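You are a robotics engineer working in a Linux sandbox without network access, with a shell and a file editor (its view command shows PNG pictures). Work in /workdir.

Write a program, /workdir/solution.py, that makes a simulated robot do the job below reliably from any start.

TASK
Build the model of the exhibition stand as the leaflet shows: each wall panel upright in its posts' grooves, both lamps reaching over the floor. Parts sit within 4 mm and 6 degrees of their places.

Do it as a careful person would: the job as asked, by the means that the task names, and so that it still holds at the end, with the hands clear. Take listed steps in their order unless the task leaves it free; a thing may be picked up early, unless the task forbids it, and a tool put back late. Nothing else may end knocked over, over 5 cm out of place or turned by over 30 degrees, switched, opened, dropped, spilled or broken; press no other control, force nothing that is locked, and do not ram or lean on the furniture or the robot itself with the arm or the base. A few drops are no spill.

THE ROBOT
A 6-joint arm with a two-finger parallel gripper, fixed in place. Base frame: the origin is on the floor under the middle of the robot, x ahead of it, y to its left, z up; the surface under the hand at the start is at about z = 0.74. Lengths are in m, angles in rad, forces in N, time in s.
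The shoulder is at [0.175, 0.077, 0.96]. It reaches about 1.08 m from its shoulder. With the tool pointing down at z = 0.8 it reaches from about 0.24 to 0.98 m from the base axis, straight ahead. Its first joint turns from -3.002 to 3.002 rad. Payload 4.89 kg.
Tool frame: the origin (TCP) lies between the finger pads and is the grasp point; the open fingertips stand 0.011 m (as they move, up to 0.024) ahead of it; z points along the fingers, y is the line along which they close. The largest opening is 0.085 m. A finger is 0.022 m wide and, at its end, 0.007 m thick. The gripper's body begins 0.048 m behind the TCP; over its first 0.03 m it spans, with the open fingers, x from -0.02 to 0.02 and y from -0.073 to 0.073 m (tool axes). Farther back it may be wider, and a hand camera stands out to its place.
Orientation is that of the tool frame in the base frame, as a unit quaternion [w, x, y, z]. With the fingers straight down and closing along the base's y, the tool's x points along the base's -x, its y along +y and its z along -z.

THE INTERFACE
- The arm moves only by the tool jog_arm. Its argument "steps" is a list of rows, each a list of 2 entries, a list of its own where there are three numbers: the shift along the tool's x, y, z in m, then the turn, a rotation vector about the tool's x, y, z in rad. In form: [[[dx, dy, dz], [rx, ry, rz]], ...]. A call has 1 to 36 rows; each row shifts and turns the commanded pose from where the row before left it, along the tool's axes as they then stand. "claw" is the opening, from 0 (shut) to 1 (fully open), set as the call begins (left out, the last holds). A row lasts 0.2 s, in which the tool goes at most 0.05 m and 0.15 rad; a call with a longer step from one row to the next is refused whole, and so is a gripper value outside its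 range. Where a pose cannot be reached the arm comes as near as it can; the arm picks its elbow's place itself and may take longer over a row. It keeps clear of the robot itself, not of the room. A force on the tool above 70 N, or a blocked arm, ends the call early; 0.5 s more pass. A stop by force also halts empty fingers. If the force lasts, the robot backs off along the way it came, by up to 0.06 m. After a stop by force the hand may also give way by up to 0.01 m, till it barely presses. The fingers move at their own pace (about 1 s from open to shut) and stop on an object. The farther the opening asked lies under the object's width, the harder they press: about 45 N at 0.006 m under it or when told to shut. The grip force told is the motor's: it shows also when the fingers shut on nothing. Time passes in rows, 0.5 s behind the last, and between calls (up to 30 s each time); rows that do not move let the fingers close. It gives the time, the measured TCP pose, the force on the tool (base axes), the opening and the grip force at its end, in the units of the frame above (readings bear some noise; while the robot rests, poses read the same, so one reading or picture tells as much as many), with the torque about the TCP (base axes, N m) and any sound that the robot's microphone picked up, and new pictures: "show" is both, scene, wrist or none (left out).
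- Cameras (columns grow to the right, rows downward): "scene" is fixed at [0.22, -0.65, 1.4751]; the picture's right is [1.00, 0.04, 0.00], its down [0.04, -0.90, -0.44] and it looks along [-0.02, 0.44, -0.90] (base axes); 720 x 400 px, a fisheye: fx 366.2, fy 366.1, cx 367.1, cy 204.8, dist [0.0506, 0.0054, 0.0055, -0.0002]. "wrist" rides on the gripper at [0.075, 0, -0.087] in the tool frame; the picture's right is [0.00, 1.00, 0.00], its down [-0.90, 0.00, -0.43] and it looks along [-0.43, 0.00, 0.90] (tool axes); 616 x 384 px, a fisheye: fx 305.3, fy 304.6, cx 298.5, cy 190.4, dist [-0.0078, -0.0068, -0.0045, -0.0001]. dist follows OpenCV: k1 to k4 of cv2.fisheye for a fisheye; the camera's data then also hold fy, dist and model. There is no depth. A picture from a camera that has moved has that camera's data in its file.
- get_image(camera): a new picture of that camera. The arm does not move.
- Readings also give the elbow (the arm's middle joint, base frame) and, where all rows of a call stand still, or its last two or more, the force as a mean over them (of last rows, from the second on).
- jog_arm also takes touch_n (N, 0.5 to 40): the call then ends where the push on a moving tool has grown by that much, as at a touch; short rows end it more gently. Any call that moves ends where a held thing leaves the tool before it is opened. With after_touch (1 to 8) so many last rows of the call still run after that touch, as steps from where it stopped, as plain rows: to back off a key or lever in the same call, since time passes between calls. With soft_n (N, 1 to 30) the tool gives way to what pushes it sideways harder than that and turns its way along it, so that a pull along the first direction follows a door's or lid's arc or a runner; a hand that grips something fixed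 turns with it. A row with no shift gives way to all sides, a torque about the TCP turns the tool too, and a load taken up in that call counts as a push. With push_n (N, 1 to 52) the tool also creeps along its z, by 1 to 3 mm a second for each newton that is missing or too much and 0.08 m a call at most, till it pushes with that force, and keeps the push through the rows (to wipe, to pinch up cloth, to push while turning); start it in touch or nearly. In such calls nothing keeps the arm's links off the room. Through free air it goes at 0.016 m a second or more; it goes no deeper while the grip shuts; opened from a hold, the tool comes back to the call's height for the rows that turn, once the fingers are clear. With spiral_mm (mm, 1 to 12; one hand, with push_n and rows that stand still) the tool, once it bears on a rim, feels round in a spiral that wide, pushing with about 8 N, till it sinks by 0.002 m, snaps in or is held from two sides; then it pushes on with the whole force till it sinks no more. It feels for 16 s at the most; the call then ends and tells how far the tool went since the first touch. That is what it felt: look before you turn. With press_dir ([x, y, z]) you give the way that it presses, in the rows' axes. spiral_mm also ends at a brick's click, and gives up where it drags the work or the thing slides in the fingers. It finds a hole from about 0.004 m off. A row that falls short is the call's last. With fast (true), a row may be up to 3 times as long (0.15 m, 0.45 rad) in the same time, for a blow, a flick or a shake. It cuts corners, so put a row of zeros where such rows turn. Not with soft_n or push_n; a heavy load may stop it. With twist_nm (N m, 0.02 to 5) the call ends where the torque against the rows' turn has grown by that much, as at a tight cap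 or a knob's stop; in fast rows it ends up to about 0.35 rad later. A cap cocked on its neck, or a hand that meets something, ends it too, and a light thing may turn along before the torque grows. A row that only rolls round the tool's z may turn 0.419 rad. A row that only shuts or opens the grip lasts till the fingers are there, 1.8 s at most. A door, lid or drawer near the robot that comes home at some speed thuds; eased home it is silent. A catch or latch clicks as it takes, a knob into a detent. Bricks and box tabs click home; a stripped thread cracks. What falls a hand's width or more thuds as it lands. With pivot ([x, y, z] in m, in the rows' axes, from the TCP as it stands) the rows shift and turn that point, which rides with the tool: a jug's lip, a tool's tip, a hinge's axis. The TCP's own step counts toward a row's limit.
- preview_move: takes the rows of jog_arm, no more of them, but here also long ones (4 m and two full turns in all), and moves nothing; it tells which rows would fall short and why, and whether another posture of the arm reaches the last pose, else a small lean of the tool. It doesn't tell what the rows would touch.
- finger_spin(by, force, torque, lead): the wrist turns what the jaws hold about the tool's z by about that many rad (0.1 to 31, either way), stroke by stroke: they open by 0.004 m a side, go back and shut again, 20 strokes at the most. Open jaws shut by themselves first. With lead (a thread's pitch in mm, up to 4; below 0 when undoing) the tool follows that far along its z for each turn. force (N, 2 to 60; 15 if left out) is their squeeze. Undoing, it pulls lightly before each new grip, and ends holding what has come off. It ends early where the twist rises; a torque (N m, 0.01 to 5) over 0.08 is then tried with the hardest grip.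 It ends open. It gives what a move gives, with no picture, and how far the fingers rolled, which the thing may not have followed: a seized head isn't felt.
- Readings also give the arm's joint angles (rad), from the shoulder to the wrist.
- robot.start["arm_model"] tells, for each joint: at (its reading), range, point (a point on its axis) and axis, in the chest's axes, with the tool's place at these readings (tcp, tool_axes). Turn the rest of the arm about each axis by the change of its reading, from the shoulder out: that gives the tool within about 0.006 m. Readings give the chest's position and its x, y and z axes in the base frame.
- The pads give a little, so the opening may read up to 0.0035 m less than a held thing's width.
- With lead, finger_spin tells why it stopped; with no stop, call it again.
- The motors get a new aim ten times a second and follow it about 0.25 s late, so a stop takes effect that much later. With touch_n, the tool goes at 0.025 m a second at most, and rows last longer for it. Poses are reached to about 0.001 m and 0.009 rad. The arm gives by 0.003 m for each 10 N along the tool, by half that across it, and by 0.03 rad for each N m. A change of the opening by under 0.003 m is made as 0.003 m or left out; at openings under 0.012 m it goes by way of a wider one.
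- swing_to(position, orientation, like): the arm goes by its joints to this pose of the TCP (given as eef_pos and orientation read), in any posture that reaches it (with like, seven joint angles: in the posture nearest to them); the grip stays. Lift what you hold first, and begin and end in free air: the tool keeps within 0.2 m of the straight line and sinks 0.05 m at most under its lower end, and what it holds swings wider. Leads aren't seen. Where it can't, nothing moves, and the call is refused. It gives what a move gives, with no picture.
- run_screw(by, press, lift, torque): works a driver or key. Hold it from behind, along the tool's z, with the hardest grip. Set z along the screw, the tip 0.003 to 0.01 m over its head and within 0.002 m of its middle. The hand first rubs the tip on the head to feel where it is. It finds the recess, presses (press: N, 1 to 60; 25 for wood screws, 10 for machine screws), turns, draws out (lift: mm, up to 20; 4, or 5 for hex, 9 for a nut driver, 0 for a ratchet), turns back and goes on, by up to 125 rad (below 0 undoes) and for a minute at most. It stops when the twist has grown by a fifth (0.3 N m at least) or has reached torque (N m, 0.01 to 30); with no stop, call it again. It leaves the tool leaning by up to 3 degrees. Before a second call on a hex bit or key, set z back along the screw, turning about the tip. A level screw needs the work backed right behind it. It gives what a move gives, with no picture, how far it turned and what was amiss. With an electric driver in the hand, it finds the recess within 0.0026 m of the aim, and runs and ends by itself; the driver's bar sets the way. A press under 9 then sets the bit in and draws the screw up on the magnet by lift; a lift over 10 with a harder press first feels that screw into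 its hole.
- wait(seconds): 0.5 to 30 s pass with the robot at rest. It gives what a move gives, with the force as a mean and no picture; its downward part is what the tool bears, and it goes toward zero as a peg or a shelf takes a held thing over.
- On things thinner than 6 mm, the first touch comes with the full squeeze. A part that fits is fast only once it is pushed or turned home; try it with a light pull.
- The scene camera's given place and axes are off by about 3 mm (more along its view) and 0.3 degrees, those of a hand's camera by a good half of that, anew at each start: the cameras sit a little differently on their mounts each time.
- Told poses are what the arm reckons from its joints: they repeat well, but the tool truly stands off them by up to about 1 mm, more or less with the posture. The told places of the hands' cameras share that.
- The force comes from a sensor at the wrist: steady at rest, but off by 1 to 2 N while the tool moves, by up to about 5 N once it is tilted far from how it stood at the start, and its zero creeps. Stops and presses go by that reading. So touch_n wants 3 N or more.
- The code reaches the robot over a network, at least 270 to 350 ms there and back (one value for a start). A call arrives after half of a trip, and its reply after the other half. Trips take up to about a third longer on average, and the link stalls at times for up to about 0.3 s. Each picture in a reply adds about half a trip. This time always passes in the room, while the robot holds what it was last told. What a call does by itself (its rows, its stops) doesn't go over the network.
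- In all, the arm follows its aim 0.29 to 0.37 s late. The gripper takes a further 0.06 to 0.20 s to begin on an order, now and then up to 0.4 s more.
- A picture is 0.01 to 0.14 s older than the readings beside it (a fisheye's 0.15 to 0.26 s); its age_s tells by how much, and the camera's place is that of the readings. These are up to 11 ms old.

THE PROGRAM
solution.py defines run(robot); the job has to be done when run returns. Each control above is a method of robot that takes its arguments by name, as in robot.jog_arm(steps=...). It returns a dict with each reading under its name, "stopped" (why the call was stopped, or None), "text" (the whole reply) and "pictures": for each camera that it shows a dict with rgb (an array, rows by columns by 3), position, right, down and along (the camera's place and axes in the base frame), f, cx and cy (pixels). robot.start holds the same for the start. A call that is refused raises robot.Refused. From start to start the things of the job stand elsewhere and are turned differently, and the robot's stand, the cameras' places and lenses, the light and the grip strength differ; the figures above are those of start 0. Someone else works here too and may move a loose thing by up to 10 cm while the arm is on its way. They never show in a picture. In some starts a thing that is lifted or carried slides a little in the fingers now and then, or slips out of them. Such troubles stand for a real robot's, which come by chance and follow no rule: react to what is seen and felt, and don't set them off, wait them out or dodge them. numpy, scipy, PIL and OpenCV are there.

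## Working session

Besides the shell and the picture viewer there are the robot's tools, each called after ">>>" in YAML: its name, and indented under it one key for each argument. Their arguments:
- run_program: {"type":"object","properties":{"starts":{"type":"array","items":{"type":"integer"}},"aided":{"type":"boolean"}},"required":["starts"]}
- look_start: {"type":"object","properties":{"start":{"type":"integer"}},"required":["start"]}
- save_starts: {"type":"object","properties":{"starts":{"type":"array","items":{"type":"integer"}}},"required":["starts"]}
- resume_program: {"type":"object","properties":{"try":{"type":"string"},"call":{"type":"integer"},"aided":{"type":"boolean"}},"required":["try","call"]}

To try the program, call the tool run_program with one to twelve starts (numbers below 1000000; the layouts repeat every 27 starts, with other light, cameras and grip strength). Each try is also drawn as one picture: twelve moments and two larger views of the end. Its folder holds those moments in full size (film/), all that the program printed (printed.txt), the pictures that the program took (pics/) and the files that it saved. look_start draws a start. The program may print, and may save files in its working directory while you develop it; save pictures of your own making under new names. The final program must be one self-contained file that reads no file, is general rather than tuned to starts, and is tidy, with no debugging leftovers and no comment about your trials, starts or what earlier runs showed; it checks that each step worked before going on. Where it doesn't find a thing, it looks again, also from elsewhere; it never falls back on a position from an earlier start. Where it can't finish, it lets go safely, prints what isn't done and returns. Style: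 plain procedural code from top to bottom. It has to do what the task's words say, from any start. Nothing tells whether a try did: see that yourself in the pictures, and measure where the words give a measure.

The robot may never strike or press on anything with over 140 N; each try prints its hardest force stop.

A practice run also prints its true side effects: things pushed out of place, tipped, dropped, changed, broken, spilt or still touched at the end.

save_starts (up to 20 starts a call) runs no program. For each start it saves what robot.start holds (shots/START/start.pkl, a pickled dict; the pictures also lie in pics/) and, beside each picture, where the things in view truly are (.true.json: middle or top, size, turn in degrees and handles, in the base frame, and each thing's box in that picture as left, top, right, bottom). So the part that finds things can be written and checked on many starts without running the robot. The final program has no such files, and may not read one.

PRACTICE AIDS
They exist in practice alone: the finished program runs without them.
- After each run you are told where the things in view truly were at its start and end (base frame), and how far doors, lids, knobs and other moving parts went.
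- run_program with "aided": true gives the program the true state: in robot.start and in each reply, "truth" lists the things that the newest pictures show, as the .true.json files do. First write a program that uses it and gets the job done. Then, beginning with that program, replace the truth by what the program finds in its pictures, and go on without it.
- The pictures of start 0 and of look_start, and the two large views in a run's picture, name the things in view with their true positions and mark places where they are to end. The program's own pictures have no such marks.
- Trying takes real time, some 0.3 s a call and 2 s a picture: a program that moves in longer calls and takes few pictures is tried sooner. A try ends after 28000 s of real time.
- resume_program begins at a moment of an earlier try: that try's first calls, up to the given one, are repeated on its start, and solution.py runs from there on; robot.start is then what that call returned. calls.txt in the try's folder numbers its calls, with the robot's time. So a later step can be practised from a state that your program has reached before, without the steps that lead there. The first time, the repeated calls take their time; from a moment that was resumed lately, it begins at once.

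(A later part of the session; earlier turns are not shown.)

View /workdir/runs/042_start414/film.png

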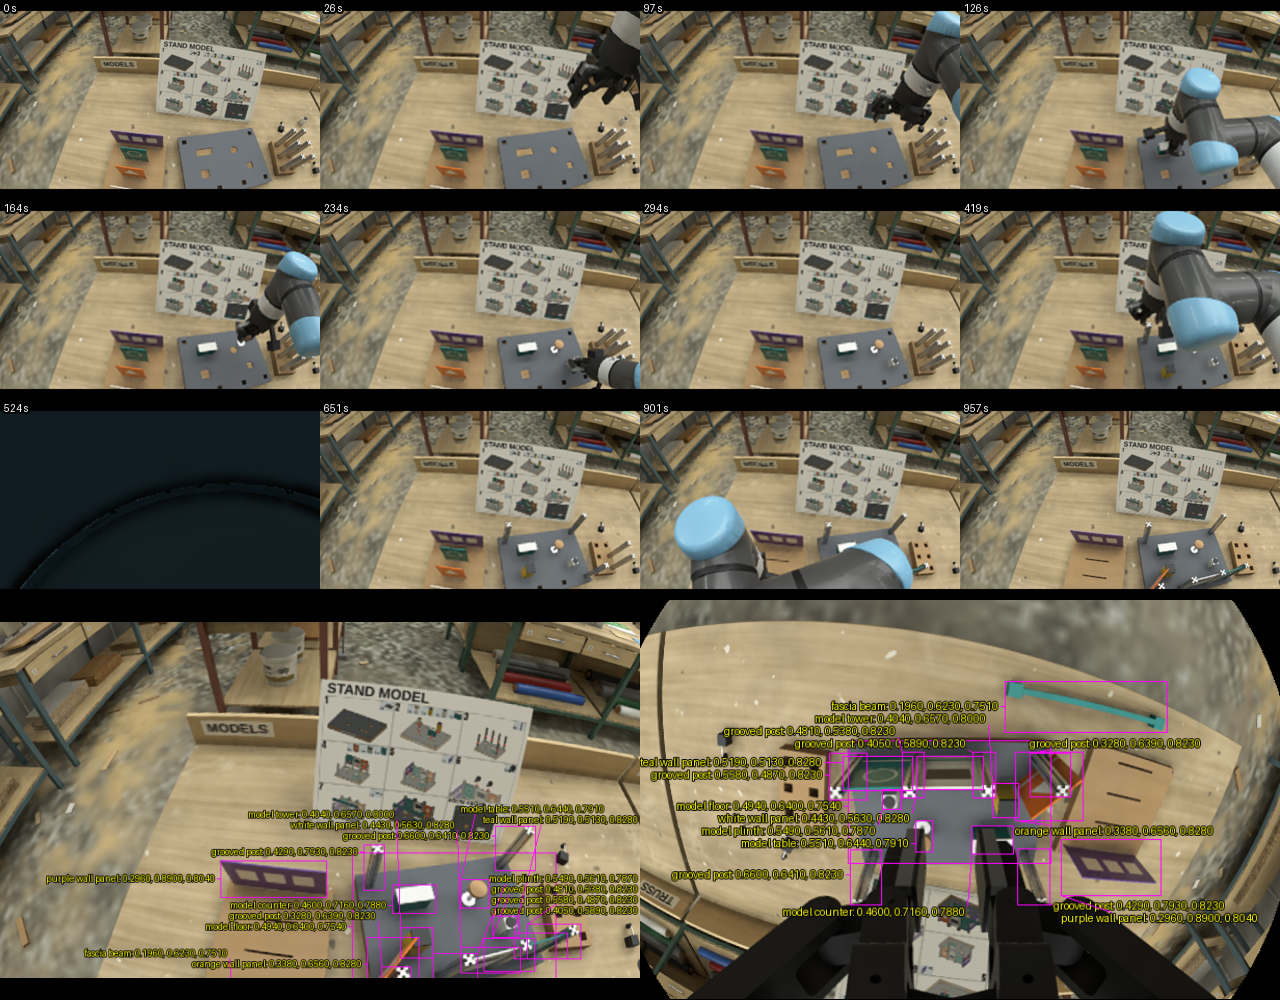

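```bash
cd /workdir/dev && cat src/80_grasps.py src/87_ahead.py src/90_run.py
```

```text
# ---------------------------------------------------------------- choosing a grasp

HARD = 5
BACK_OFF = 0.05
HOVER = 0.009
CAMERA_PLACE = (0.075, 0, -0.087)
TILTS = (0, 5, 10, 15, 20, 25, 30, 37, 45, 52, 60, -5, -10, -15, -22, -30, -45)


def is_upright(T):
    return T[2, 2] > 0.98


def pinches_of(kind, fallen):
    """Poses of the fingertips on a part, each with its width there, how far they bite and how awkward it is.
    A fallen part is taken from all round; a low one also by its top and underside."""
    how = PARTS[kind]
    headings, tilts, grips = max(how.turns, 4), TILTS, how.grips
    if fallen:
        tilts = range(-180, 180, 15)
        grips = [(x, z, bite) for bite in (9, 5, 2) for x, z in dict.fromkeys(grip[:2] for grip in grips)]
    for k, tilt, (rank, (x, z, bite)) in itertools.product(range(headings), tilts, enumerate(grips)):
        if how.widths[k % 2] and not (k % 2 and x):
            tips = seat(x, 0, z) @ upright_tool((0, 0, 0), 2 * np.pi * k / headings, tilt * DEG) @ pose(Z * bite * MM)
            yield tips, how.widths[k % 2] * MM, bite, (tilt / 25 if tilt >= 0 else 0.5 - tilt / 15) + 0.25 * rank
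    if fallen and kind in LOOSE:
        height = SHAPES[kind]["high"][2]
        for x, roll, tilt in itertools.product((0, -60, 60) if kind == "beam" else [0], (90, -90), tilts):
            across = pose((x * MM, 0, height / 2)) @ turn(X * roll * DEG)
            yield across @ upright_tool((0, 0, 0), 0, tilt * DEG) @ pose(Z * MM), height, 6, abs(x) / 100


@functools.lru_cache(maxsize=None)
def grasps_of(kind, fallen):
    """Ways to hold a part, as tool poses in the part's frame, the handiest first.  Any for a fallen one is hard.
    Jaws that come askew turn a small part square as they shut, or else span it by its corners."""
    found = []
    for tips, width, bite, penalty in pinches_of(kind, fallen):
        tool = tips @ pose(-Z * fingertip_ahead(width))
        frames, halves = map(np.array, zip(*(hand_boxes if kind == "lamp" else body_boxes)(width + 8 * MM)))
        if gaps(tool @ frames, halves, outline_boxes(kind, np.eye(4))).min() < (1.5 if kind == "lamp" else 4) * MM:
            continue
        aside, _, ahead = carry(inverse(tool), -Z * 0.02) - CAMERA_PLACE
        blind = (abs(carry(tool, CAMERA_PLACE)[0]) < PARTS[kind].end) + 2 * (aside > 0.15 * ahead)
        penalty += 2.5 * blind + (width > 0.06) + 3 * (bite < 6)
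        penalty = HARD + penalty / 2 if fallen else penalty
        for gap, skew, extra in ((9, 0, 0), (4, 0, 0.8), (4, 20, 4), (4, -20, 4)):
            span = width * (1 + abs(skew) / 72)
            if skew == 0 or (kind in ("tower", "plinth", "lamp") and bite > 6 and not fallen):
                found.append(SimpleNamespace(tool=tool, taking=turn(Z * skew * DEG) @ tool, width=width, span=span,
                                             opening=min(span + 2 * gap * MM, FULL_OPENING), penalty=penalty + extra))
    return sorted(found, key=lambda grasp: grasp.penalty)


def strain(job, poses, boxes, obstacles):
    """Nothing where the poses leave room and reach to spare, and infinite where they leave none."""
    joints, reach = joints_for(job.arm, poses)
    gap = clearance(job.arm, joints, boxes, obstacles).min() if reach.min() > 0 else -1
    if gap < 1.5 * MM or np.ptp(joints[:, 5]) > 1:
        return np.inf
    return 3 * max(1 - gap / (7 * MM), 0) + np.interp(reach.min(), (0, 0.01, 0.04), (3.5, 1.5, 0))


def backed_off(tool, distance=BACK_OFF):
    return tool @ pose(-Z * distance)


def rack_round(job, T):
    """The rack in which a part with this pose stands, or None."""
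    racks = (thing for thing in job.things if thing.kind in SLOTS and is_upright(T))
    return next((rack for rack in racks if inside(SHAPES[rack.kind]["solids"], carry(inverse(rack.pose), [T[:3, 3]]))), None)


def depth_in_rack(job, T):
    rack = rack_round(job, T)
    return job.level + SHAPES[rack.kind]["high"][2] - T[2, 3] if rack else 0


def way_out(job, part):
    """The shift that takes a part out of its seat or rack, or off the bench."""
    over_floor = (np.abs(carry(inverse(job.floor.pose), part.pose[:3, 3])) < SHAPES["floor"]["high"])[:2].all()
    depth = PARTS[part.kind].depth if over_floor else depth_in_rack(job, part.pose)
    return part.pose[:3, 2] * (depth + 0.01) if is_upright(part.pose) else Z * 0.02


def hand_strain(job, grasp, tool, shift, obstacles):
    """The strain of coming to this tool pose with the hand open, and of leaving by the shift with it shut."""
    if tool[2, 2] > 0.1:
        return np.inf
    coming = [backed_off(tool, d) for d in np.linspace(0, BACK_OFF, 4)]
    leaving = [moved(tool, shift * share) for share in np.linspace(0, 1, 4)]
    first = strain(job, leaving, hand_boxes(grasp.width), obstacles)
    return first if first == np.inf else max(first, strain(job, coming, hand_boxes(grasp.opening), obstacles))


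def with_room(job, grasps, poses, obstacles):
    """A quick sifting: the grasps that leave room for the arm and the gripper's body at any of a part's poses."""
    tools = np.array([grasp.tool for grasp in grasps]).reshape(-1, 4, 4)
    free = [room(job, T @ tools, body_boxes(0), obstacles) > 0 for T in poses if grasps]
    return list(itertools.compress(grasps, np.any(free, axis=0))) if grasps else []


def ranked_plans(job, parts, goal, depth):
    """Plans to bring one of the parts to the goal, which lies so deep, from the easiest on.
    A grasp that is askew serves only to stand a part on the bench."""
    kind, waiting = parts[0].kind, []
    count = PARTS[kind].turns
    spins = [turn(Z * 2 * np.pi * k / count) for k in range(count)]
    around = {part: (obstacles_but(job, part), way_out(job, part)) for part in parts}
    at_goal, strains = obstacles_but(job, *parts), {}
    fallen = not any(is_upright(part.pose) for part in parts)
    grasps = [grasp for grasp in grasps_of(kind, fallen) if depth == 0 or grasp.span == grasp.width]
    for poses in ([part.pose for part in parts], [goal @ spin for spin in spins]) if fallen else []:
        grasps = with_room(job, grasps, poses, at_goal)
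    for grasp in grasps:
        while waiting and waiting[0].cost <= grasp.penalty + 0.3:
            yield waiting.pop(0)
        for part, (obstacles, shift) in around.items():
            taking = hand_strain(job, grasp, part.pose @ grasp.taking, shift, obstacles)
            taking += 2 * sum(np.less(apart(part.pose @ grasp.taking, T), (0.04, 0.3)).all() for T in job.bad_grasps)
            for spin in spins if taking < np.inf else []:
                tool = goal @ spin @ grasp.tool
                key = (tool.round(5) + 0.0).tobytes(), grasp.opening
                if key not in strains:
                    strains[key] = hand_strain(job, grasp, tool, Z * (depth + HOVER), at_goal)
                rolls = joints_for(job.arm, [part.pose @ grasp.taking, tool])[0][:, 5]
                cost = grasp.penalty + taking + strains[key] + 0.1 * np.abs(rolls).sum()
                if cost < np.inf:
                    waiting.append(SimpleNamespace(part=part, grasp=grasp, spin=spin, cost=cost))
        waiting.sort(key=lambda plan: plan.cost)
    yield from waiting


def choose_plan(job, parts, goal, depth):
    """The easiest plan for which there is a clear way, or None."""
    for plan in itertools.islice(ranked_plans(job, parts, goal, depth), 25):
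        part, grasp = plan.part, plan.grasp
        take = part.pose @ grasp.taking
        over = moved(goal @ plan.spin @ grasp.tool, Z * (depth + HOVER))
        boxes = laden_boxes(grasp.width, part.kind, inverse(grasp.tool))
        if (route(job, job.aim, backed_off(take), hand_boxes(grasp.opening), obstacles_but(job))
                and route(job, moved(take, way_out(job, part)), over, boxes, obstacles_but(job, part))
                and robot_allows(job, arc(job.arm, job.aim, backed_off(take), 0.15) + [take])):
            return plan
    return None


# ---------------------------------------------------------------- thinking ahead

FLOOR_HOOKS = seat(1.7, -40.2, 22, -6.3)


def easiest(job, parts, goal, depth):
    return next(ranked_plans(job, parts, goal, depth), SimpleNamespace(part=parts[0], cost=np.inf))


def imagined(job, shift):
    """A copy of what is known, with the floor shifted."""
    later = copy.copy(job)
    later.things = [copy.copy(thing) for thing in job.things]
    later.floor = later.things[job.things.index(job.floor)]
    set_floor(later, moved(job.floor.pose, shift))
    return later


def rehearse(later, tasks):
    """Builds on in an imagined world.  Gives each goal with its easiest plan, before the part is put there."""
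    for kind, place in tasks:
        if spare(later, kind):
            goal = later.floor.pose @ place
            plan = easiest(later, spare(later, kind), goal, PARTS[kind].depth)
            yield goal, plan
            plan.part.seat, plan.part.pose = place, goal


def gaps_round(kind, poses, obstacles):
    """For each pose, the room between such a thing and the obstacles."""
    return np.min([gaps(np.array(poses) @ T, np.tile(half, (len(poses), 1)), obstacles)
                   for T, half in outline_boxes(kind, np.eye(4))], axis=0)


def in_floors_way(job, shift):
    """The things that the floor would come too near to, if it were shifted."""
    things = []
    for thing in job.things:
        before, after = gaps_round("floor", [job.floor.pose, moved(job.floor.pose, shift)],
                                   outline_boxes(thing.kind, thing.pose))
        if thing is not job.floor and after < min(before - MM, (12 if thing.kind in LOOSE else 4) * MM):
            things.append(thing)
    return things


def floor_shift(job, tasks):
    """A short shift of the bare floor towards the robot, if its far seats are hard to reach; else zero."""
    def costs(shift):
        later = imagined(job, shift)
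        later.things = [thing for thing in later.things if thing.kind not in LOOSE]
        return np.minimum([plan.cost for _, plan in rehearse(later, tasks)] + [0], 4 * HARD)

    def effort(shift):
        things = in_floors_way(job, shift)
        if any(thing.kind not in LOOSE for thing in things) or not on_bench(job, "floor", [moved(job.floor.pose, shift)]):
            return np.inf
        return costs(shift).sum() + len(things)

    none = np.zeros(3)
    if job.floor_drawn or any(thing.seat is not None for thing in job.things) or costs(none).max() < HARD:
        return none
    bearing = bearing_of(job, job.floor.pose[:3, 3])[1]
    shifts = [-length * turn(Z * (bearing + side))[:3, 0] for length in (0.03, 0.044) for side in (0, -0.35, 0.35)]
    return min([none] + shifts, key=effort)


def free_spots(job, later, part, twin):
    """Poses on the bench that are free for a part both now and later, the roomiest first.
    One that has fallen over may also be laid down another way.  A panel stands only in its slot."""
    if part.kind in PANELS:
        return [part.home]
    rests = [np.eye(4)] if is_upright(part.pose) else rests_of(part.kind)
    places = job.chance.permutation([spot for spot in job.bench.spots if bearing_of(job, spot)[0] < 0.85])
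    poses = np.array([flat_pose(*place[:2], job.level, job.chance.uniform(-np.pi, np.pi)) @ job.chance.choice(rests)
                      for place in places for _ in range(12 if part.kind == "beam" else 1)])
    poses = poses[on_bench(job, part.kind, poses)]
    free = gaps_round(part.kind, poses, obstacles_but(job, part)[1:] + obstacles_but(later, twin)[1:])
    merit = free - 0.1 * np.maximum([bearing_of(job, T[:3, 3])[0] - 0.72 for T in poses], 0)
    return [poses[k] for k in np.argsort(-merit, kind="stable") if free[k] > 10 * MM]


def plan_aside(job, part, later, twin, goal, bound):
    """A plan and a spot to set a part down on, from where it will cost less than the bound to bring to its goal."""
    obstacles, shift = obstacles_but(job, part), way_out(job, part)
    if all(hand_strain(job, grasp, part.pose @ grasp.taking, shift, obstacles) == np.inf
           for grasp in grasps_of(part.kind, not is_upright(part.pose))):
        return None
    rated = []
    for twin.pose in free_spots(job, later, part, twin)[:40]:
        cost = easiest(later, [twin], goal, PARTS[part.kind].depth).cost
        if cost < bound:
            rated.append((cost + easiest(job, [part], twin.pose, depth_in_rack(job, twin.pose)).cost, twin.pose))
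    twin.pose = part.pose
    for cost, spot in sorted(rated, key=lambda pair: pair[0])[:5]:
        plan = choose_plan(job, [part], spot, depth_in_rack(job, spot)) if cost < np.inf else None
        if plan:
            return plan, spot @ plan.spin
    return None


def make_room(job, tasks, shift, in_the_way):
    """Sets aside the first part that is in the way, or that would be hard to get at when its turn comes.
    Tells whether there was one."""
    later = imagined(job, shift)
    for goal, plan in rehearse(later, tasks):
        part = job.things[later.things.index(plan.part)]
        if part in in_the_way or (plan.cost > HARD and not rack_round(job, part.pose)):
            found = plan_aside(job, part, later, plan.part, goal, np.inf if part in in_the_way else plan.cost - 2)
            if found:
                plan, spot = found
                take(job, plan)
                set_down(job, spot @ turn(Z * yaw_of(plan.grasp.tool @ job.hold)))
                job.bad_grasps.pop()
                return True
    return False


def hook_grips(job, shift):
    """Tool poses in the floor's frame with the open fingertips on the bottoms of two pockets."""
    for tilt, heading in itertools.product(np.radians((0, 20, 30)), (np.pi / 2, -np.pi / 2)):
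        corner = turn(Z * heading)[:3, 0] * (14 * np.sin(tilt) - 11) * MM
        grip = FLOOR_HOOKS @ upright_tool(corner, heading, tilt) @ pose((-0.011, 0, -fingertip_ahead(FULL_OPENING)))
        poses = [moved(job.floor.pose @ grip, shift * share + Z * height) for share in (0, 1) for height in (0, 0.04)]
        yield strain(job, poses, hand_boxes(FULL_OPENING), obstacles_but(job, job.floor)) + 4 * tilt, grip


def draw_floor(job, shift):
    """Sets the fingers into the pockets of the table and the counter, grips what is between and draws the floor."""
    grip = min(hook_grips(job, shift), key=lambda pair: pair[0])[1]
    for attempt in range(8):
        view = snap(job, way_to(job, moved(job.floor.pose @ grip, Z * 0.035), FULL_OPENING), claw=1)
        if not measure_floor(job, view, FLOOR_HOOKS):
            job.floor.doubtful = True
            return
        target = moved(job.floor.pose @ grip, np.r_[job.chance.normal(0, min(0.4 * attempt, 1.2) * MM, 2), 0])
        glide(job, line(job.aim, moved(target, Z * 0.012), 0.008))
        feel(job, moved(target, -Z * 3 * MM), 5, MM)
        if job.tool[2, 3] < target[2, 3] + 3 * MM:
            job.floor_drawn = job.floor.doubtful = True
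            jog(job, [moved(job.aim, Z * (job.tool[2, 3] + 0.5 * MM - job.aim[2, 3]))])
            jog(job, [job.aim], claw=0.8)
            start = job.tool[:3, 3]
            feel(job, moved(job.aim, shift), 35, 4 * MM)
            set_floor(job, moved(job.floor.pose, job.tool[:3, 3] - start))
            jog(job, [job.aim], claw=1)
        glide(job, line(job.aim, moved(job.aim, Z * 0.035), 0.008))
        if job.floor_drawn:
            return
    job.floor_drawn = True
    raise Trouble("the fingers do not get into the floor's pockets")


# ---------------------------------------------------------------- the job

def blockers(job, part):
    """The posts and loose parts that keep the hand from a part, those first that block the most grasps."""
    movable = [thing for thing in job.things if thing is not part and thing.seat is None and thing.kind in LOOSE + ["post"]]
    grasps = with_room(job, grasps_of(part.kind, not is_upright(part.pose)), [part.pose], obstacles_but(job, part, *movable))
    tools = [part.pose @ grasp.tool for grasp in grasps] or [job.aim]
    blocked = {thing: (room(job, tools, hand_boxes(0.04), outline_boxes(thing.kind, thing.pose)) < 5 * MM).sum()
               for thing in movable}
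    return sorted((thing for thing in movable if blocked[thing]), key=lambda thing: -blocked[thing])


def do_next(job):
    """Does the one thing that is due: clears up after a failed step, makes room, or builds in the next part.
    Within one of the leaflet's steps, a part that cannot be had yet waits for the others."""
    tasks, doubtful = open_tasks(job), [thing for thing in job.things if thing.doubtful]
    if job.held:
        return free_hand(job)
    if doubtful:
        return find_again(job, doubtful[0])
    first = tasks[0][0]
    if not spare(job, first):
        note_missing(job, look_over_bench(job, job.chance.uniform(-0.6, 0.6)))
    if not spare(job, first):
        raise Trouble(f"the {first} is not to be seen")
    shift = floor_shift(job, tasks)
    if make_room(job, tasks, shift, in_floors_way(job, shift)):
        return None
    if np.any(shift):
        return draw_floor(job, shift)
    step = next(dict(step) for step in STEPS if first in dict(step))
    for kind, place in tasks:
        if kind in step and spare(job, kind):
            plan = choose_plan(job, spare(job, kind), job.floor.pose @ place, PARTS[kind].depth)
            if plan:
                return build_in(job, plan, place)
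    if not any(make_room(job, tasks, shift, [thing]) for thing in blockers(job, spare(job, first)[0])):
        raise Trouble(f"there is no way to bring the {first} to its place")
    return None


def build(job):
    """Goes on till all is built and checked, or till several tries in a row have led no further."""
    outcomes, fewest = [], np.inf
    while open_tasks(job) or any(thing.doubtful for thing in job.things):
        if len(open_tasks(job)) < fewest:
            outcomes, fewest = [], len(open_tasks(job))
        try:
            do_next(job)
            outcomes.append(None)
        except (Trouble, job.robot.Refused) as trouble:
            print(f"Trouble: {trouble}.")
            outcomes.append(str(trouble))
        if len(outcomes) > 24 or (outcomes[-1] and outcomes.count(outcomes[-1]) > 4):
            return


def withdraw(job):
    """Puts down what is still held and takes the hand up, clear of everything."""
    if job.held:
        try:
            free_hand(job)
        except Trouble:
            if job.held:
                feel(job, moved(job.aim, Z * (job.level - job.aim[2, 3])), 4, 4 * MM)
                let_go(job)
    radius, bearing = bearing_of(job, (job.floor.pose if job.floor else job.aim)[:3, 3])
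    glide(job, way_to(job, upright_tool(polar(job, max(radius - 0.17, 0.4), bearing, 1.15), bearing)))


def run(robot):
    job = begin(robot)
    for stage in (survey, build, withdraw):
        try:
            if stage is not build or job.bench:
                stage(job)
        except (Trouble, robot.Refused) as trouble:
            print(f"Trouble: {trouble}.")
    undone = [kind for kind, _ in open_tasks(job)] + [t.kind for t in job.things if t.doubtful and t.seat is not None]
    print("Not done: " + ", ".join(undone) + "." if undone else "The stand is built.")
```

```bash
cd /workdir/dev && cat dbg.py t111.py; ls ../runs/042_start414/c | tail -5; ls ../runs/042_start420/c; cat src/20_parts.py
```

```text
import numpy as np, cv2, pickle, glob, sys
np.set_printoptions(suppress=True,linewidth=180,precision=4)
for f in sorted(glob.glob('/workdir/dev/src/*.py')): exec(compile(open(f).read(),f,'exec'))
def save(im,f='/workdir/dev/m.png'): cv2.imwrite(f,np.ascontiguousarray(im[:,:,::-1]))
def tile(ims,n):
    h=max(i.shape[0] for i in ims);w=max(i.shape[1] for i in ims)
    ims=[np.pad(i,((0,h-i.shape[0]),(0,w-i.shape[1]),(0,0))) for i in ims]
    while len(ims)%n: ims.append(np.zeros_like(ims[0]))
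    return np.vstack([np.hstack(ims[i:i+n]) for i in range(0,len(ims),n)])
def surveys():
    for f in sorted(glob.glob('/workdir/runs/01[12]_*/survey.pkl')):
        V,th,arm,m=pickle.load(open(f,'rb'))
        yield int(f.split('start')[1].split('/')[0]),V,{k:list(v.values()) for k,v in th.items()},arm,m
def TP(t): return flat_pose(t['centre'][0],t['centre'][1],t['foot_top_z'][0],t['yaw']*DEG)
def ortho(v,F,z,w=1.3,h=0.9,res=0.002,img=None):
    xs=np.arange(-w/2,w/2,res); ys=np.arange(h/2,-h/2,-res)
    P=np.stack([*np.meshgrid(xs,ys),np.zeros((len(ys),len(xs)))],-1); P=carry(F,P); P[...,2]=z
    return sample(v['rgb'] if img is None else img,project(v,P))
def over(v,items,size=440,zoom=None,at=None,others=(),gam=0.7):
    """items: list of (shape,T); crop round the first"""
    ps=[project(v,carry(T,visible_edges(v,f,T,others)[:,0])) for f,T in items]
    p=ps[0]
    if len(p)==0 and at is None: return np.zeros((size,size,3),np.uint8)
    if at is not None: mid=project(v,carry(items[0][1],np.array(at)*MM)); z=zoom
    else: mid=(p.min(0)+p.max(0))/2; z=zoom or size/((p.max(0)-p.min(0)).max()+12)
    M=np.array([[z,0,size/2-z*mid[0]],[0,z,size/2-z*mid[1]]])
    im=cv2.warpAffine(v['rgb'],M,(size,size),flags=cv2.INTER_CUBIC)
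    im=(255*(im/255)**gam).astype(np.uint8)
    for k,p in enumerate(ps):
        for q in p@M[:,:2].T+M[:,2]: cv2.circle(im,(int(round(q[0])),int(round(q[1]))),1 if z>2.5 else 0,[(255,0,0),(0,255,0),(0,0,255)][k%3],-1)
    return im
def oldview(f,opening=0.085):
    r=pickle.load(open(f'/workdir/runs/{f}.pkl','rb')); c=r['pictures']['wrist']
    st=pickle.load(open('/workdir/shots/0/start.pkl','rb')); T0=pose(st['eef_pos'],Rotation.from_matrix(np.transpose(st['arm_model']['tool_axes'])).as_matrix())
    told=inverse(T0)@camera_pose(st['pictures']['wrist']); x=np.load('/workdir/dev/cal0.npy')
    C=camera_pose(c)
    return dict(rgb=c['rgb'],tool=C@inverse(told),eye=C@pose(x[4:7])@turn(x[7:10]),opening=opening,focal=np.array([c['f'],c['fy']]),centre=np.array([c['cx'],c['cy']]),lens=np.r_[c['dist'][::-1],1.0])
def show(T): return f"{(T[:3,3]*1000).round(2)} yaw {yaw_of(T)/DEG:.2f} tilt {(T[:2,2]/DEG).round(2)}"
KIND={'model floor':'floor','grooved post':'post','white wall panel':'white panel','orange wall panel':'orange panel','teal wall panel':'teal panel','purple wall panel':'purple panel','model counter':'counter','model plinth':'plinth','model tower':'tower','model table':'table','fascia beam':'beam','model lamp':'lamp'}
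def truths(th):
    out=[]
    for k,ts in th.items():
        for t in ts:
            T=TP(t)
            if k=='model lamp': T=T@pose((0,.0148,0))
            if 'panel' in k: T=T@pose((0,0,.06))@turn(X*0.035*0)@pose((0,0,-.06))
            out.append((KIND[k],T))
    return out
def rv(run,n):
    f=glob.glob(f'/workdir/runs/{run}*/v/{n:04d}.pkl')[0]; v=pickle.load(open(f,'rb')); v['rgb']=cv2.imdecode(v['png'],1); return v
def items(v,held_first=True):
    it=[(k,v['tool']@v['hold']) for k,T,h in v['things'] if h]+[(k,T) for k,T,h in v['things'] if not h]
    return it
def overall(v,z=2,it=None,crop=None,gam=0.8,step=1):
    it=items(v) if it is None else it
    im=cv2.resize(v['rgb'],None,fx=z,fy=z,interpolation=cv2.INTER_CUBIC); im=(255*(im/255)**gam).astype(np.uint8)
    for i,(k,T) in enumerate(it):
        e=visible_edges(v,SHAPES[k],T,[(SHAPES[a]['solids'],U) for a,U in it if U is not T])
        for q in ((project(v,carry(T,e[::step,0]))+0.5)*z-0.5): cv2.circle(im,(int(round(q[0])),int(round(q[1]))),1 if z>2 else 0,(255,0,0) if i==0 else (0,0,255),-1)
    if crop: im=im[crop[1]*z:crop[3]*z,crop[0]*z:crop[2]*z]
    return im
def tw(T): return f"{(T[:3,3]*1000).round(2)} {(turn_vector(T)/DEG).round(2)}"
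def scat(x,y,size=260,lim=None,grid=1.0):
    x,y=np.asarray(x),np.asarray(y); lim=lim or max(np.abs(x).max(),np.abs(y).max(),0.5)*1.05
    im=np.full((size,size,3),255,np.uint8); f=lambda a,b:(int((a/lim+1)*size/2),int((1-b/lim)*size/2))
    for g in np.arange(-int(lim/grid),int(lim/grid)+1)*grid:
        c=(120,120,120) if abs(g)<1e-9 else (220,220,220); cv2.line(im,f(g,-lim),f(g,lim),c); cv2.line(im,f(-lim,g),f(lim,g),c)
    for i,(a,b) in enumerate(zip(x,y)): cv2.circle(im,f(a,b),2,(int(255*i/len(x)),0,255-int(255*i/len(x))),-1)
    cv2.rectangle(im,(0,0),(size-1,size-1),(0,0,0)); return im
def closeups(pat):
    for f in sorted(glob.glob(f'/workdir/runs/{pat}/v/*.pkl')):
        v=pickle.load(open(f,'rb'))
        if any(h for k,T,h in v['things']) or v['opening']>0.083: continue
        best=None
        for k,T,h in v['things']:
            if k in PARTS:
                p=carry(inverse(T),carry(v['tool'],Z*0.06)); F=SHAPES[k]
                d=np.linalg.norm(p-np.clip(p,F['low'],F['high']))
                if best is None or d<best[0]: best=(d,k,T)
        if best and best[0]<0.012:
            v['rgb']=cv2.imdecode(v['png'],1); v['name']=f.split('/')[-3]+':'+f[-8:-4]
            yield v,best[1],best[2],[(SHAPES[k]['solids'],T) for k,T,h in v['things'] if T is not best[2]]
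def face_tones(v,form,T,others):
    faces,colours=form['faces'][:1500],form['colours'][:1500]
    points,normals=carry(T,faces[:,0]),faces[:,1]@T[:3,:3].T
    kinds=np.char.add(colours.astype(str),np.where(normals[:,2]>0.4,' top',' side'))
    sight,pixels=points-v['eye'][:3,3],project(v,points)
    shown=in_picture(v,pixels)&((unit(sight)*normals).sum(1)<-0.25)
    shown&=first_hits(v,unit(sight),[(form['solids'],T),*others])>np.linalg.norm(sight,axis=1)
    t=tones(sample(v['rgb'],pixels)*v['gain'])
    return {k:(int((shown&(kinds==k)).sum()),np.median(t[shown&(kinds==k)],0)-tones(np.multiply(PALETTE[k.split()[0]],1 if k.endswith('top') else SHADE))) for k in sorted(set(kinds[shown]))}
def load_job(run,n=None):
    f=sorted(glob.glob(f'/workdir/runs/{run}*/c/*.pkl'))[0] if n is None else glob.glob(f'/workdir/runs/{run}*/c/{n:04d}.pkl')[0]
    d=pickle.load(open(f,'rb')); job=SimpleNamespace(**d); job.things=[Thing(*t) for t in d['things']]; job.floor=job.things[d['floor']]; return job
def survey_job(run):
    """the job as after the calibration, with the bench views"""
    import os
    cache=f'/workdir/dev/cache/{run}.pkl'
    if not os.path.exists(cache):
        fs=sorted(glob.glob(f'/workdir/runs/{run}*/v/*.pkl')); V=[]
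        cs=sorted(glob.glob(f'/workdir/runs/{run}*/c/*.pkl'))
        for f in fs:
            v=pickle.load(open(f,'rb'))
            if not v['things']: continue
            if len(v['things'])>1: things=v['things']; break
            V.append(v)
        for v in V: v['rgb']=cv2.imdecode(v['png'],1)
        floor,_=calibrate(V,V[-1]['things'][0][1])
        if cs: job=load_job(run); things=[(t.kind,t.pose) for t in job.things]; arm=job.arm
        else: things=[t[:2] for t in things]; arm=load_job('022_start218').arm
        for v in V: v.pop('slopes',0); v.pop('rgb')
        os.makedirs('/workdir/dev/cache',exist_ok=True); pickle.dump((V[:8],floor,things,arm),open(cache,'wb'))
    V,floor,things,arm=pickle.load(open(cache,'rb'))
    for v in V: v['rgb']=cv2.imdecode(v['png'],1)
    job=SimpleNamespace(arm=arm,level=floor[2,3],held=None,floor=Thing('floor',floor),true=[Thing(*t) for t in things],chance=np.random.default_rng(0))
    job.things=[job.floor]; set_floor(job,floor); job.gain=np.median([bench_gain(v['rgb']) for v in V],axis=0)
    for v in V: v['gain']=job.gain
    return job,V
RUNS=[r.split('/')[-1] for r in sorted(glob.glob('/workdir/runs/019_*')+glob.glob('/workdir/runs/020_*')+glob.glob('/workdir/runs/022_*'))]
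from wd import *
import cProfile,pstats
job=load_job(sys.argv[1],int(sys.argv[2])); kind=sys.argv[3]
part=[t for t in job.things if t.kind==kind and t.seat is None and (kind=='beam' or not is_upright(t.pose))][0]
if kind=='beam': part.pose=part.pose@turned_about(middle_of(SHAPES['beam']),X*np.pi); part.pose[2,3]=job.level+.022
tasks=open_tasks(job); first=[i for i,(k,p) in enumerate(tasks) if any(k in dict(s) and kind in dict(s) for s in STEPS)][0]
skip=[p for k,p in tasks[:first]]; ot=dbg.open_tasks; dbg.open_tasks=lambda j:[(k,p) for k,p in ot(j) if not any(p is q for q in skip)]
for t in job.things:
    if t is not part and t.kind in PARTS and not is_upright(t.pose) and t.kind not in [k for k,p in tasks[first:]]: print('ghost',t.kind)
sd=dbg.set_down
def sd2(job,goal): LOG.append(f'[w{job.plan.grasp.width*1e3:.0f} up{goal[2,2]:.1f}]'); sd(job,goal)
dbg.set_down=sd2
def go():
    for k in range(int(sys.argv[4])):
        t=time.time()
        if part.seat is None:
            try: do_next(job)
            except Trouble as e: LOG.append('NO'); break
            finally: print(*LOG,round(time.time()-t),'s',flush=True); LOG.clear()
    print('OK' if part.seat is not None else '--')
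if len(sys.argv)>5:
    cProfile.run('go()','/tmp/p'); pstats.Stats('/tmp/p').sort_stats('cumtime').print_stats(18)
else: go()
0276.pkl
0294.pkl
0301.pkl
0304.pkl
0322.pkl
0018.pkl
0025.pkl
0028.pkl
0046.pkl
0060.pkl
0077.pkl
0084.pkl
0086.pkl
0102.pkl
0118.pkl
0135.pkl
0152.pkl
0169.pkl
0186.pkl
0203.pkl
0210.pkl
0213.pkl
0230.pkl


# ---------------------------------------------------------------- the kit
# Shapes are in mm, with the origin in the middle of the underside.

POST_HOLES = [(-138, 92), (-46, 92), (46, 92), (138, 92), (-138, -92), (138, -92)]
SLOTS = {"post rack": [(x, y) for y in (-50, 0, 50) for x in (-25, 25)],
         "panel rack": [(0, y) for y in (-90, -30, 30, 90)]}
FLOOR_TOP = 28


def floor_solids():
    skin = (FLOOR_TOP - 0.04, FLOOR_TOP)
    mark = (FLOOR_TOP, FLOOR_TOP + 0.04)
    pockets = [block(22.6, 22.6, mark, "board", (-90, 35)), block(28.6, 28.6, mark, "board", (85, 35)),
               disc(28.4, mark, "board", (-45, -35)), block(60.6, 25.6, mark, "board", (70, -45))]
    holes = [block(16, 16, mark, "hole", at) for at in POST_HOLES]
    return [block(320, 230, (0, skin[0])), block(320, 230, skin, "slate")] + pockets + holes


def post_solids():
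    levels = ((0, 7.4, 2.5), (4, 7.7, 2.2), (150, 7.7, 2.2), (154, 7.4, 2.5))
    bars = [solid([(sx * x, sy * y, z) for z, outer, inner in levels
                   for x in (inner, outer) for y in (inner, outer)], "metal")
            for sx in (-1, 1) for sy in (-1, 1)]
    return bars + [block(7.2, 7.2, (0, 154), "metal")]


def post_rack_solids(filled):
    posts = [block(15.4, 15.4, (30, 158), "metal", at) for at in SLOTS["post rack"] if filled]
    return [block(90, 140, (0, 30), "board")] + posts


def panel_shape(width, colour, stripe=None):
    band = [block(width + 0.08, 3.08, (16.8, 24), stripe)] if stripe else []
    return shape([block(width, 3, (0, 120), colour)] + band, least=6)


def panel_rack_solids():
    slots = [block(84, 4, (22, 22.04), None, at) for at in SLOTS["panel rack"]]
    return [block(200, 220, (0, 22), "board")] + slots


def racked_panel_hints():
    return [([block(83, 9, (22, 100), colour, at) for at in SLOTS["panel rack"]], False)
            for colour in ("jade", "orange", "purple")]


def table_solids():
    return [disc(28.2, (0, 7.3), "metal"), disc(7.7, (7.3, 50), "metal"), disc(34, (50, 58), "cork")]


def lamp_solids():
    return [block(22.3, 22.3, (0, 22), "black"),
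            box((-1.5, 1.5), (-32, -11.15), (18.5, 21), "metal"),
            solid(ring(11.8, 8.5, (0, -35), 12) + ring(6.8, 20.5, (0, -35), 12), "black")]


def beam_solids():
    caps = [block(22.3, 22.3, (0, 22), "teal", (x, 0)) for x in (-138, 138)]
    return caps + [block(253.7, 9.8, (0, 22), "teal")]


def leaflet_solids():
    sheet = [(x, y + back, z) for x in (-210.5, 210.5) for y, z in ((0, 4), (150, 265)) for back in (0, 1)]
    return [solid(sheet, "paper"), box((-210, 210), (1, 191), (0, 3.5))]


SHAPES = {
    "floor": shape(floor_solids(), 4 * MM),
    "leaflet": shape(leaflet_solids(), 6 * MM),
    "post rack": shape(post_rack_solids(False), 4 * MM),
    "filled post rack": shape(post_rack_solids(True), 4 * MM),
    "panel rack": shape(panel_rack_solids(), 4 * MM, hints=racked_panel_hints()),
    "table": shape(table_solids(), hints=[(table_solids()[:1], True)]),
    "tower": shape([block(27.6, 27.6, (0, 70.5), "yellow"), block(27.6, 27.6, (70.5, 76), "black")]),
    "plinth": shape([block(21.7, 21.7, (0, 48), "white"), disc(20, (48, 51), "black")]),
    "counter": shape([block(59.6, 24.4, (0, 50), "green"), block(64.4, 28.2, (50, 53), "white")]),
    "post": shape(post_solids()),
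    "teal panel": panel_shape(83, "jade"),
    "white panel": panel_shape(83, "white"),
    "orange panel": panel_shape(83, "orange"),
    "purple panel": panel_shape(175, "purple"),
    "lamp": shape(lamp_solids(), 1.5 * MM),
    "beam": shape(beam_solids()),
}
# The same with the stripes and sockets that tell which way up a fallen part lies.
MARKED = {
    **SHAPES,
    "teal panel": panel_shape(83, "jade", "white"),
    "white panel": panel_shape(83, "white", "jade"),
    "orange panel": panel_shape(83, "orange", "white"),
    "purple panel": panel_shape(175, "purple", "white"),
    "beam": shape(beam_solids() + [block(16, 16, (-0.04, 0), None, (x, 0)) for x in (-138, 138)]),
}


def handling(widths, grips, depth, turns, end=0):
    return SimpleNamespace(widths=widths, grips=grips, depth=depth * MM, turns=turns, end=end * MM)


# A part's widths across its y and its x, where the jaws can take it so; its grips, each as the x and z
# of the point to hold and how far the fingertips pass it; how deep it goes in; in how many turns it fits;
# and for a long part, how far along its x the camera has to stand to see its end.
PANEL_GRIPS = [(0, 104, 22), (0, 86, 22), (-15, 90, 22), (15, 90, 22)]
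PARTS = {
    "table": handling((34, 34), [(0, 54, 18), (0, 54, 9)], 6, 12),
    "tower": handling((27.6, 27.6), [(0, 64, 20), (0, 68, 8), (0, 55, 5)], 6, 4),
    "plinth": handling((21.7, 21.7), [(0, 38, 18), (0, 42, 8), (0, 33, 2)], 6, 4),
    "counter": handling((28.2, 64.4), [(0, 51, 16), (0, 51, 9), (0, 47, 4)], 6, 2),
    "post": handling((15.4, 15.4), [(0, 142, 21), (0, 130, 21), (0, 116, 21), (0, 103, 14), (0, 90, 9), (0, 90, 0)], 22, 4),
    "teal panel": handling((3, None), PANEL_GRIPS, 132, 2, 50),
    "white panel": handling((3, None), PANEL_GRIPS, 132, 2, 50),
    "orange panel": handling((3, None), PANEL_GRIPS, 132, 2, 50),
    "purple panel": handling((3, None), [(x, z, 22) for z in (104, 88) for x in (-35, 35, 0, -62, 62)], 132, 2, 96),
    "lamp": handling((22.3, 22.3), [(0, 14, 9), (0, 17, 7), (0, 11, 2), (-12.5, 12, 4), (12.5, 12, 4)], 11, 1),
    "beam": handling((9.8, None), [(x, z, 9) for z in (13, 17) for x in (-60, 60, 0)], 11, 2, 127),
}


def middle_of(form):
    return (form["low"] + form["high"]) / 2


def rests_of(kind):
    """The ways in which a part can rest on a level: upright, on one of its sides, or upside down if that shows."""
    corners, rests = SHAPES[kind]["corners"], [np.eye(4)]
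    planes = ConvexHull(corners).equations
    middle = np.r_[0, 0, corners[:, 2].max() / 2]
    for way in (Y, X, -X)[:{1: 3, 2: 2}.get(PARTS[kind].turns, 1)] + (Z,) * int(np.ptp(corners) < 0.12):
        down = planes[np.argmin(planes[:, :3] @ way / (planes @ np.r_[middle, 1])), :3]
        T = turn(unit(np.cross(Z, down) + 1e-6 * X) * np.arccos(-down[2])) @ pose(-middle)
        rests.append(moved(T, -Z * carry(T, corners)[:, 2].min()))
    return rests


def seat(x, y, z, yaw=0):
    return flat_pose(x * MM, y * MM, z * MM, yaw * DEG)


# The leaflet's steps, with the parts' seats in the floor's frame.
STEPS = [
    [("table", seat(-45, -35, 22)), ("tower", seat(85, 35, 22)),
     ("plinth", seat(-90, 35, 22)), ("counter", seat(70, -45, 22))],
    [("post", seat(x, y, 6)) for x, y in POST_HOLES],
    [("teal panel", seat(-92, 92, 28)), ("white panel", seat(0, 92, 28)), ("orange panel", seat(92, 92, 28))],
    [("purple panel", seat(-138, 0, 28, 90))],
    [("lamp", seat(-46, 92, 149)), ("lamp", seat(46, 92, 149))],
    [("beam", seat(0, -92, 149))],
]
```

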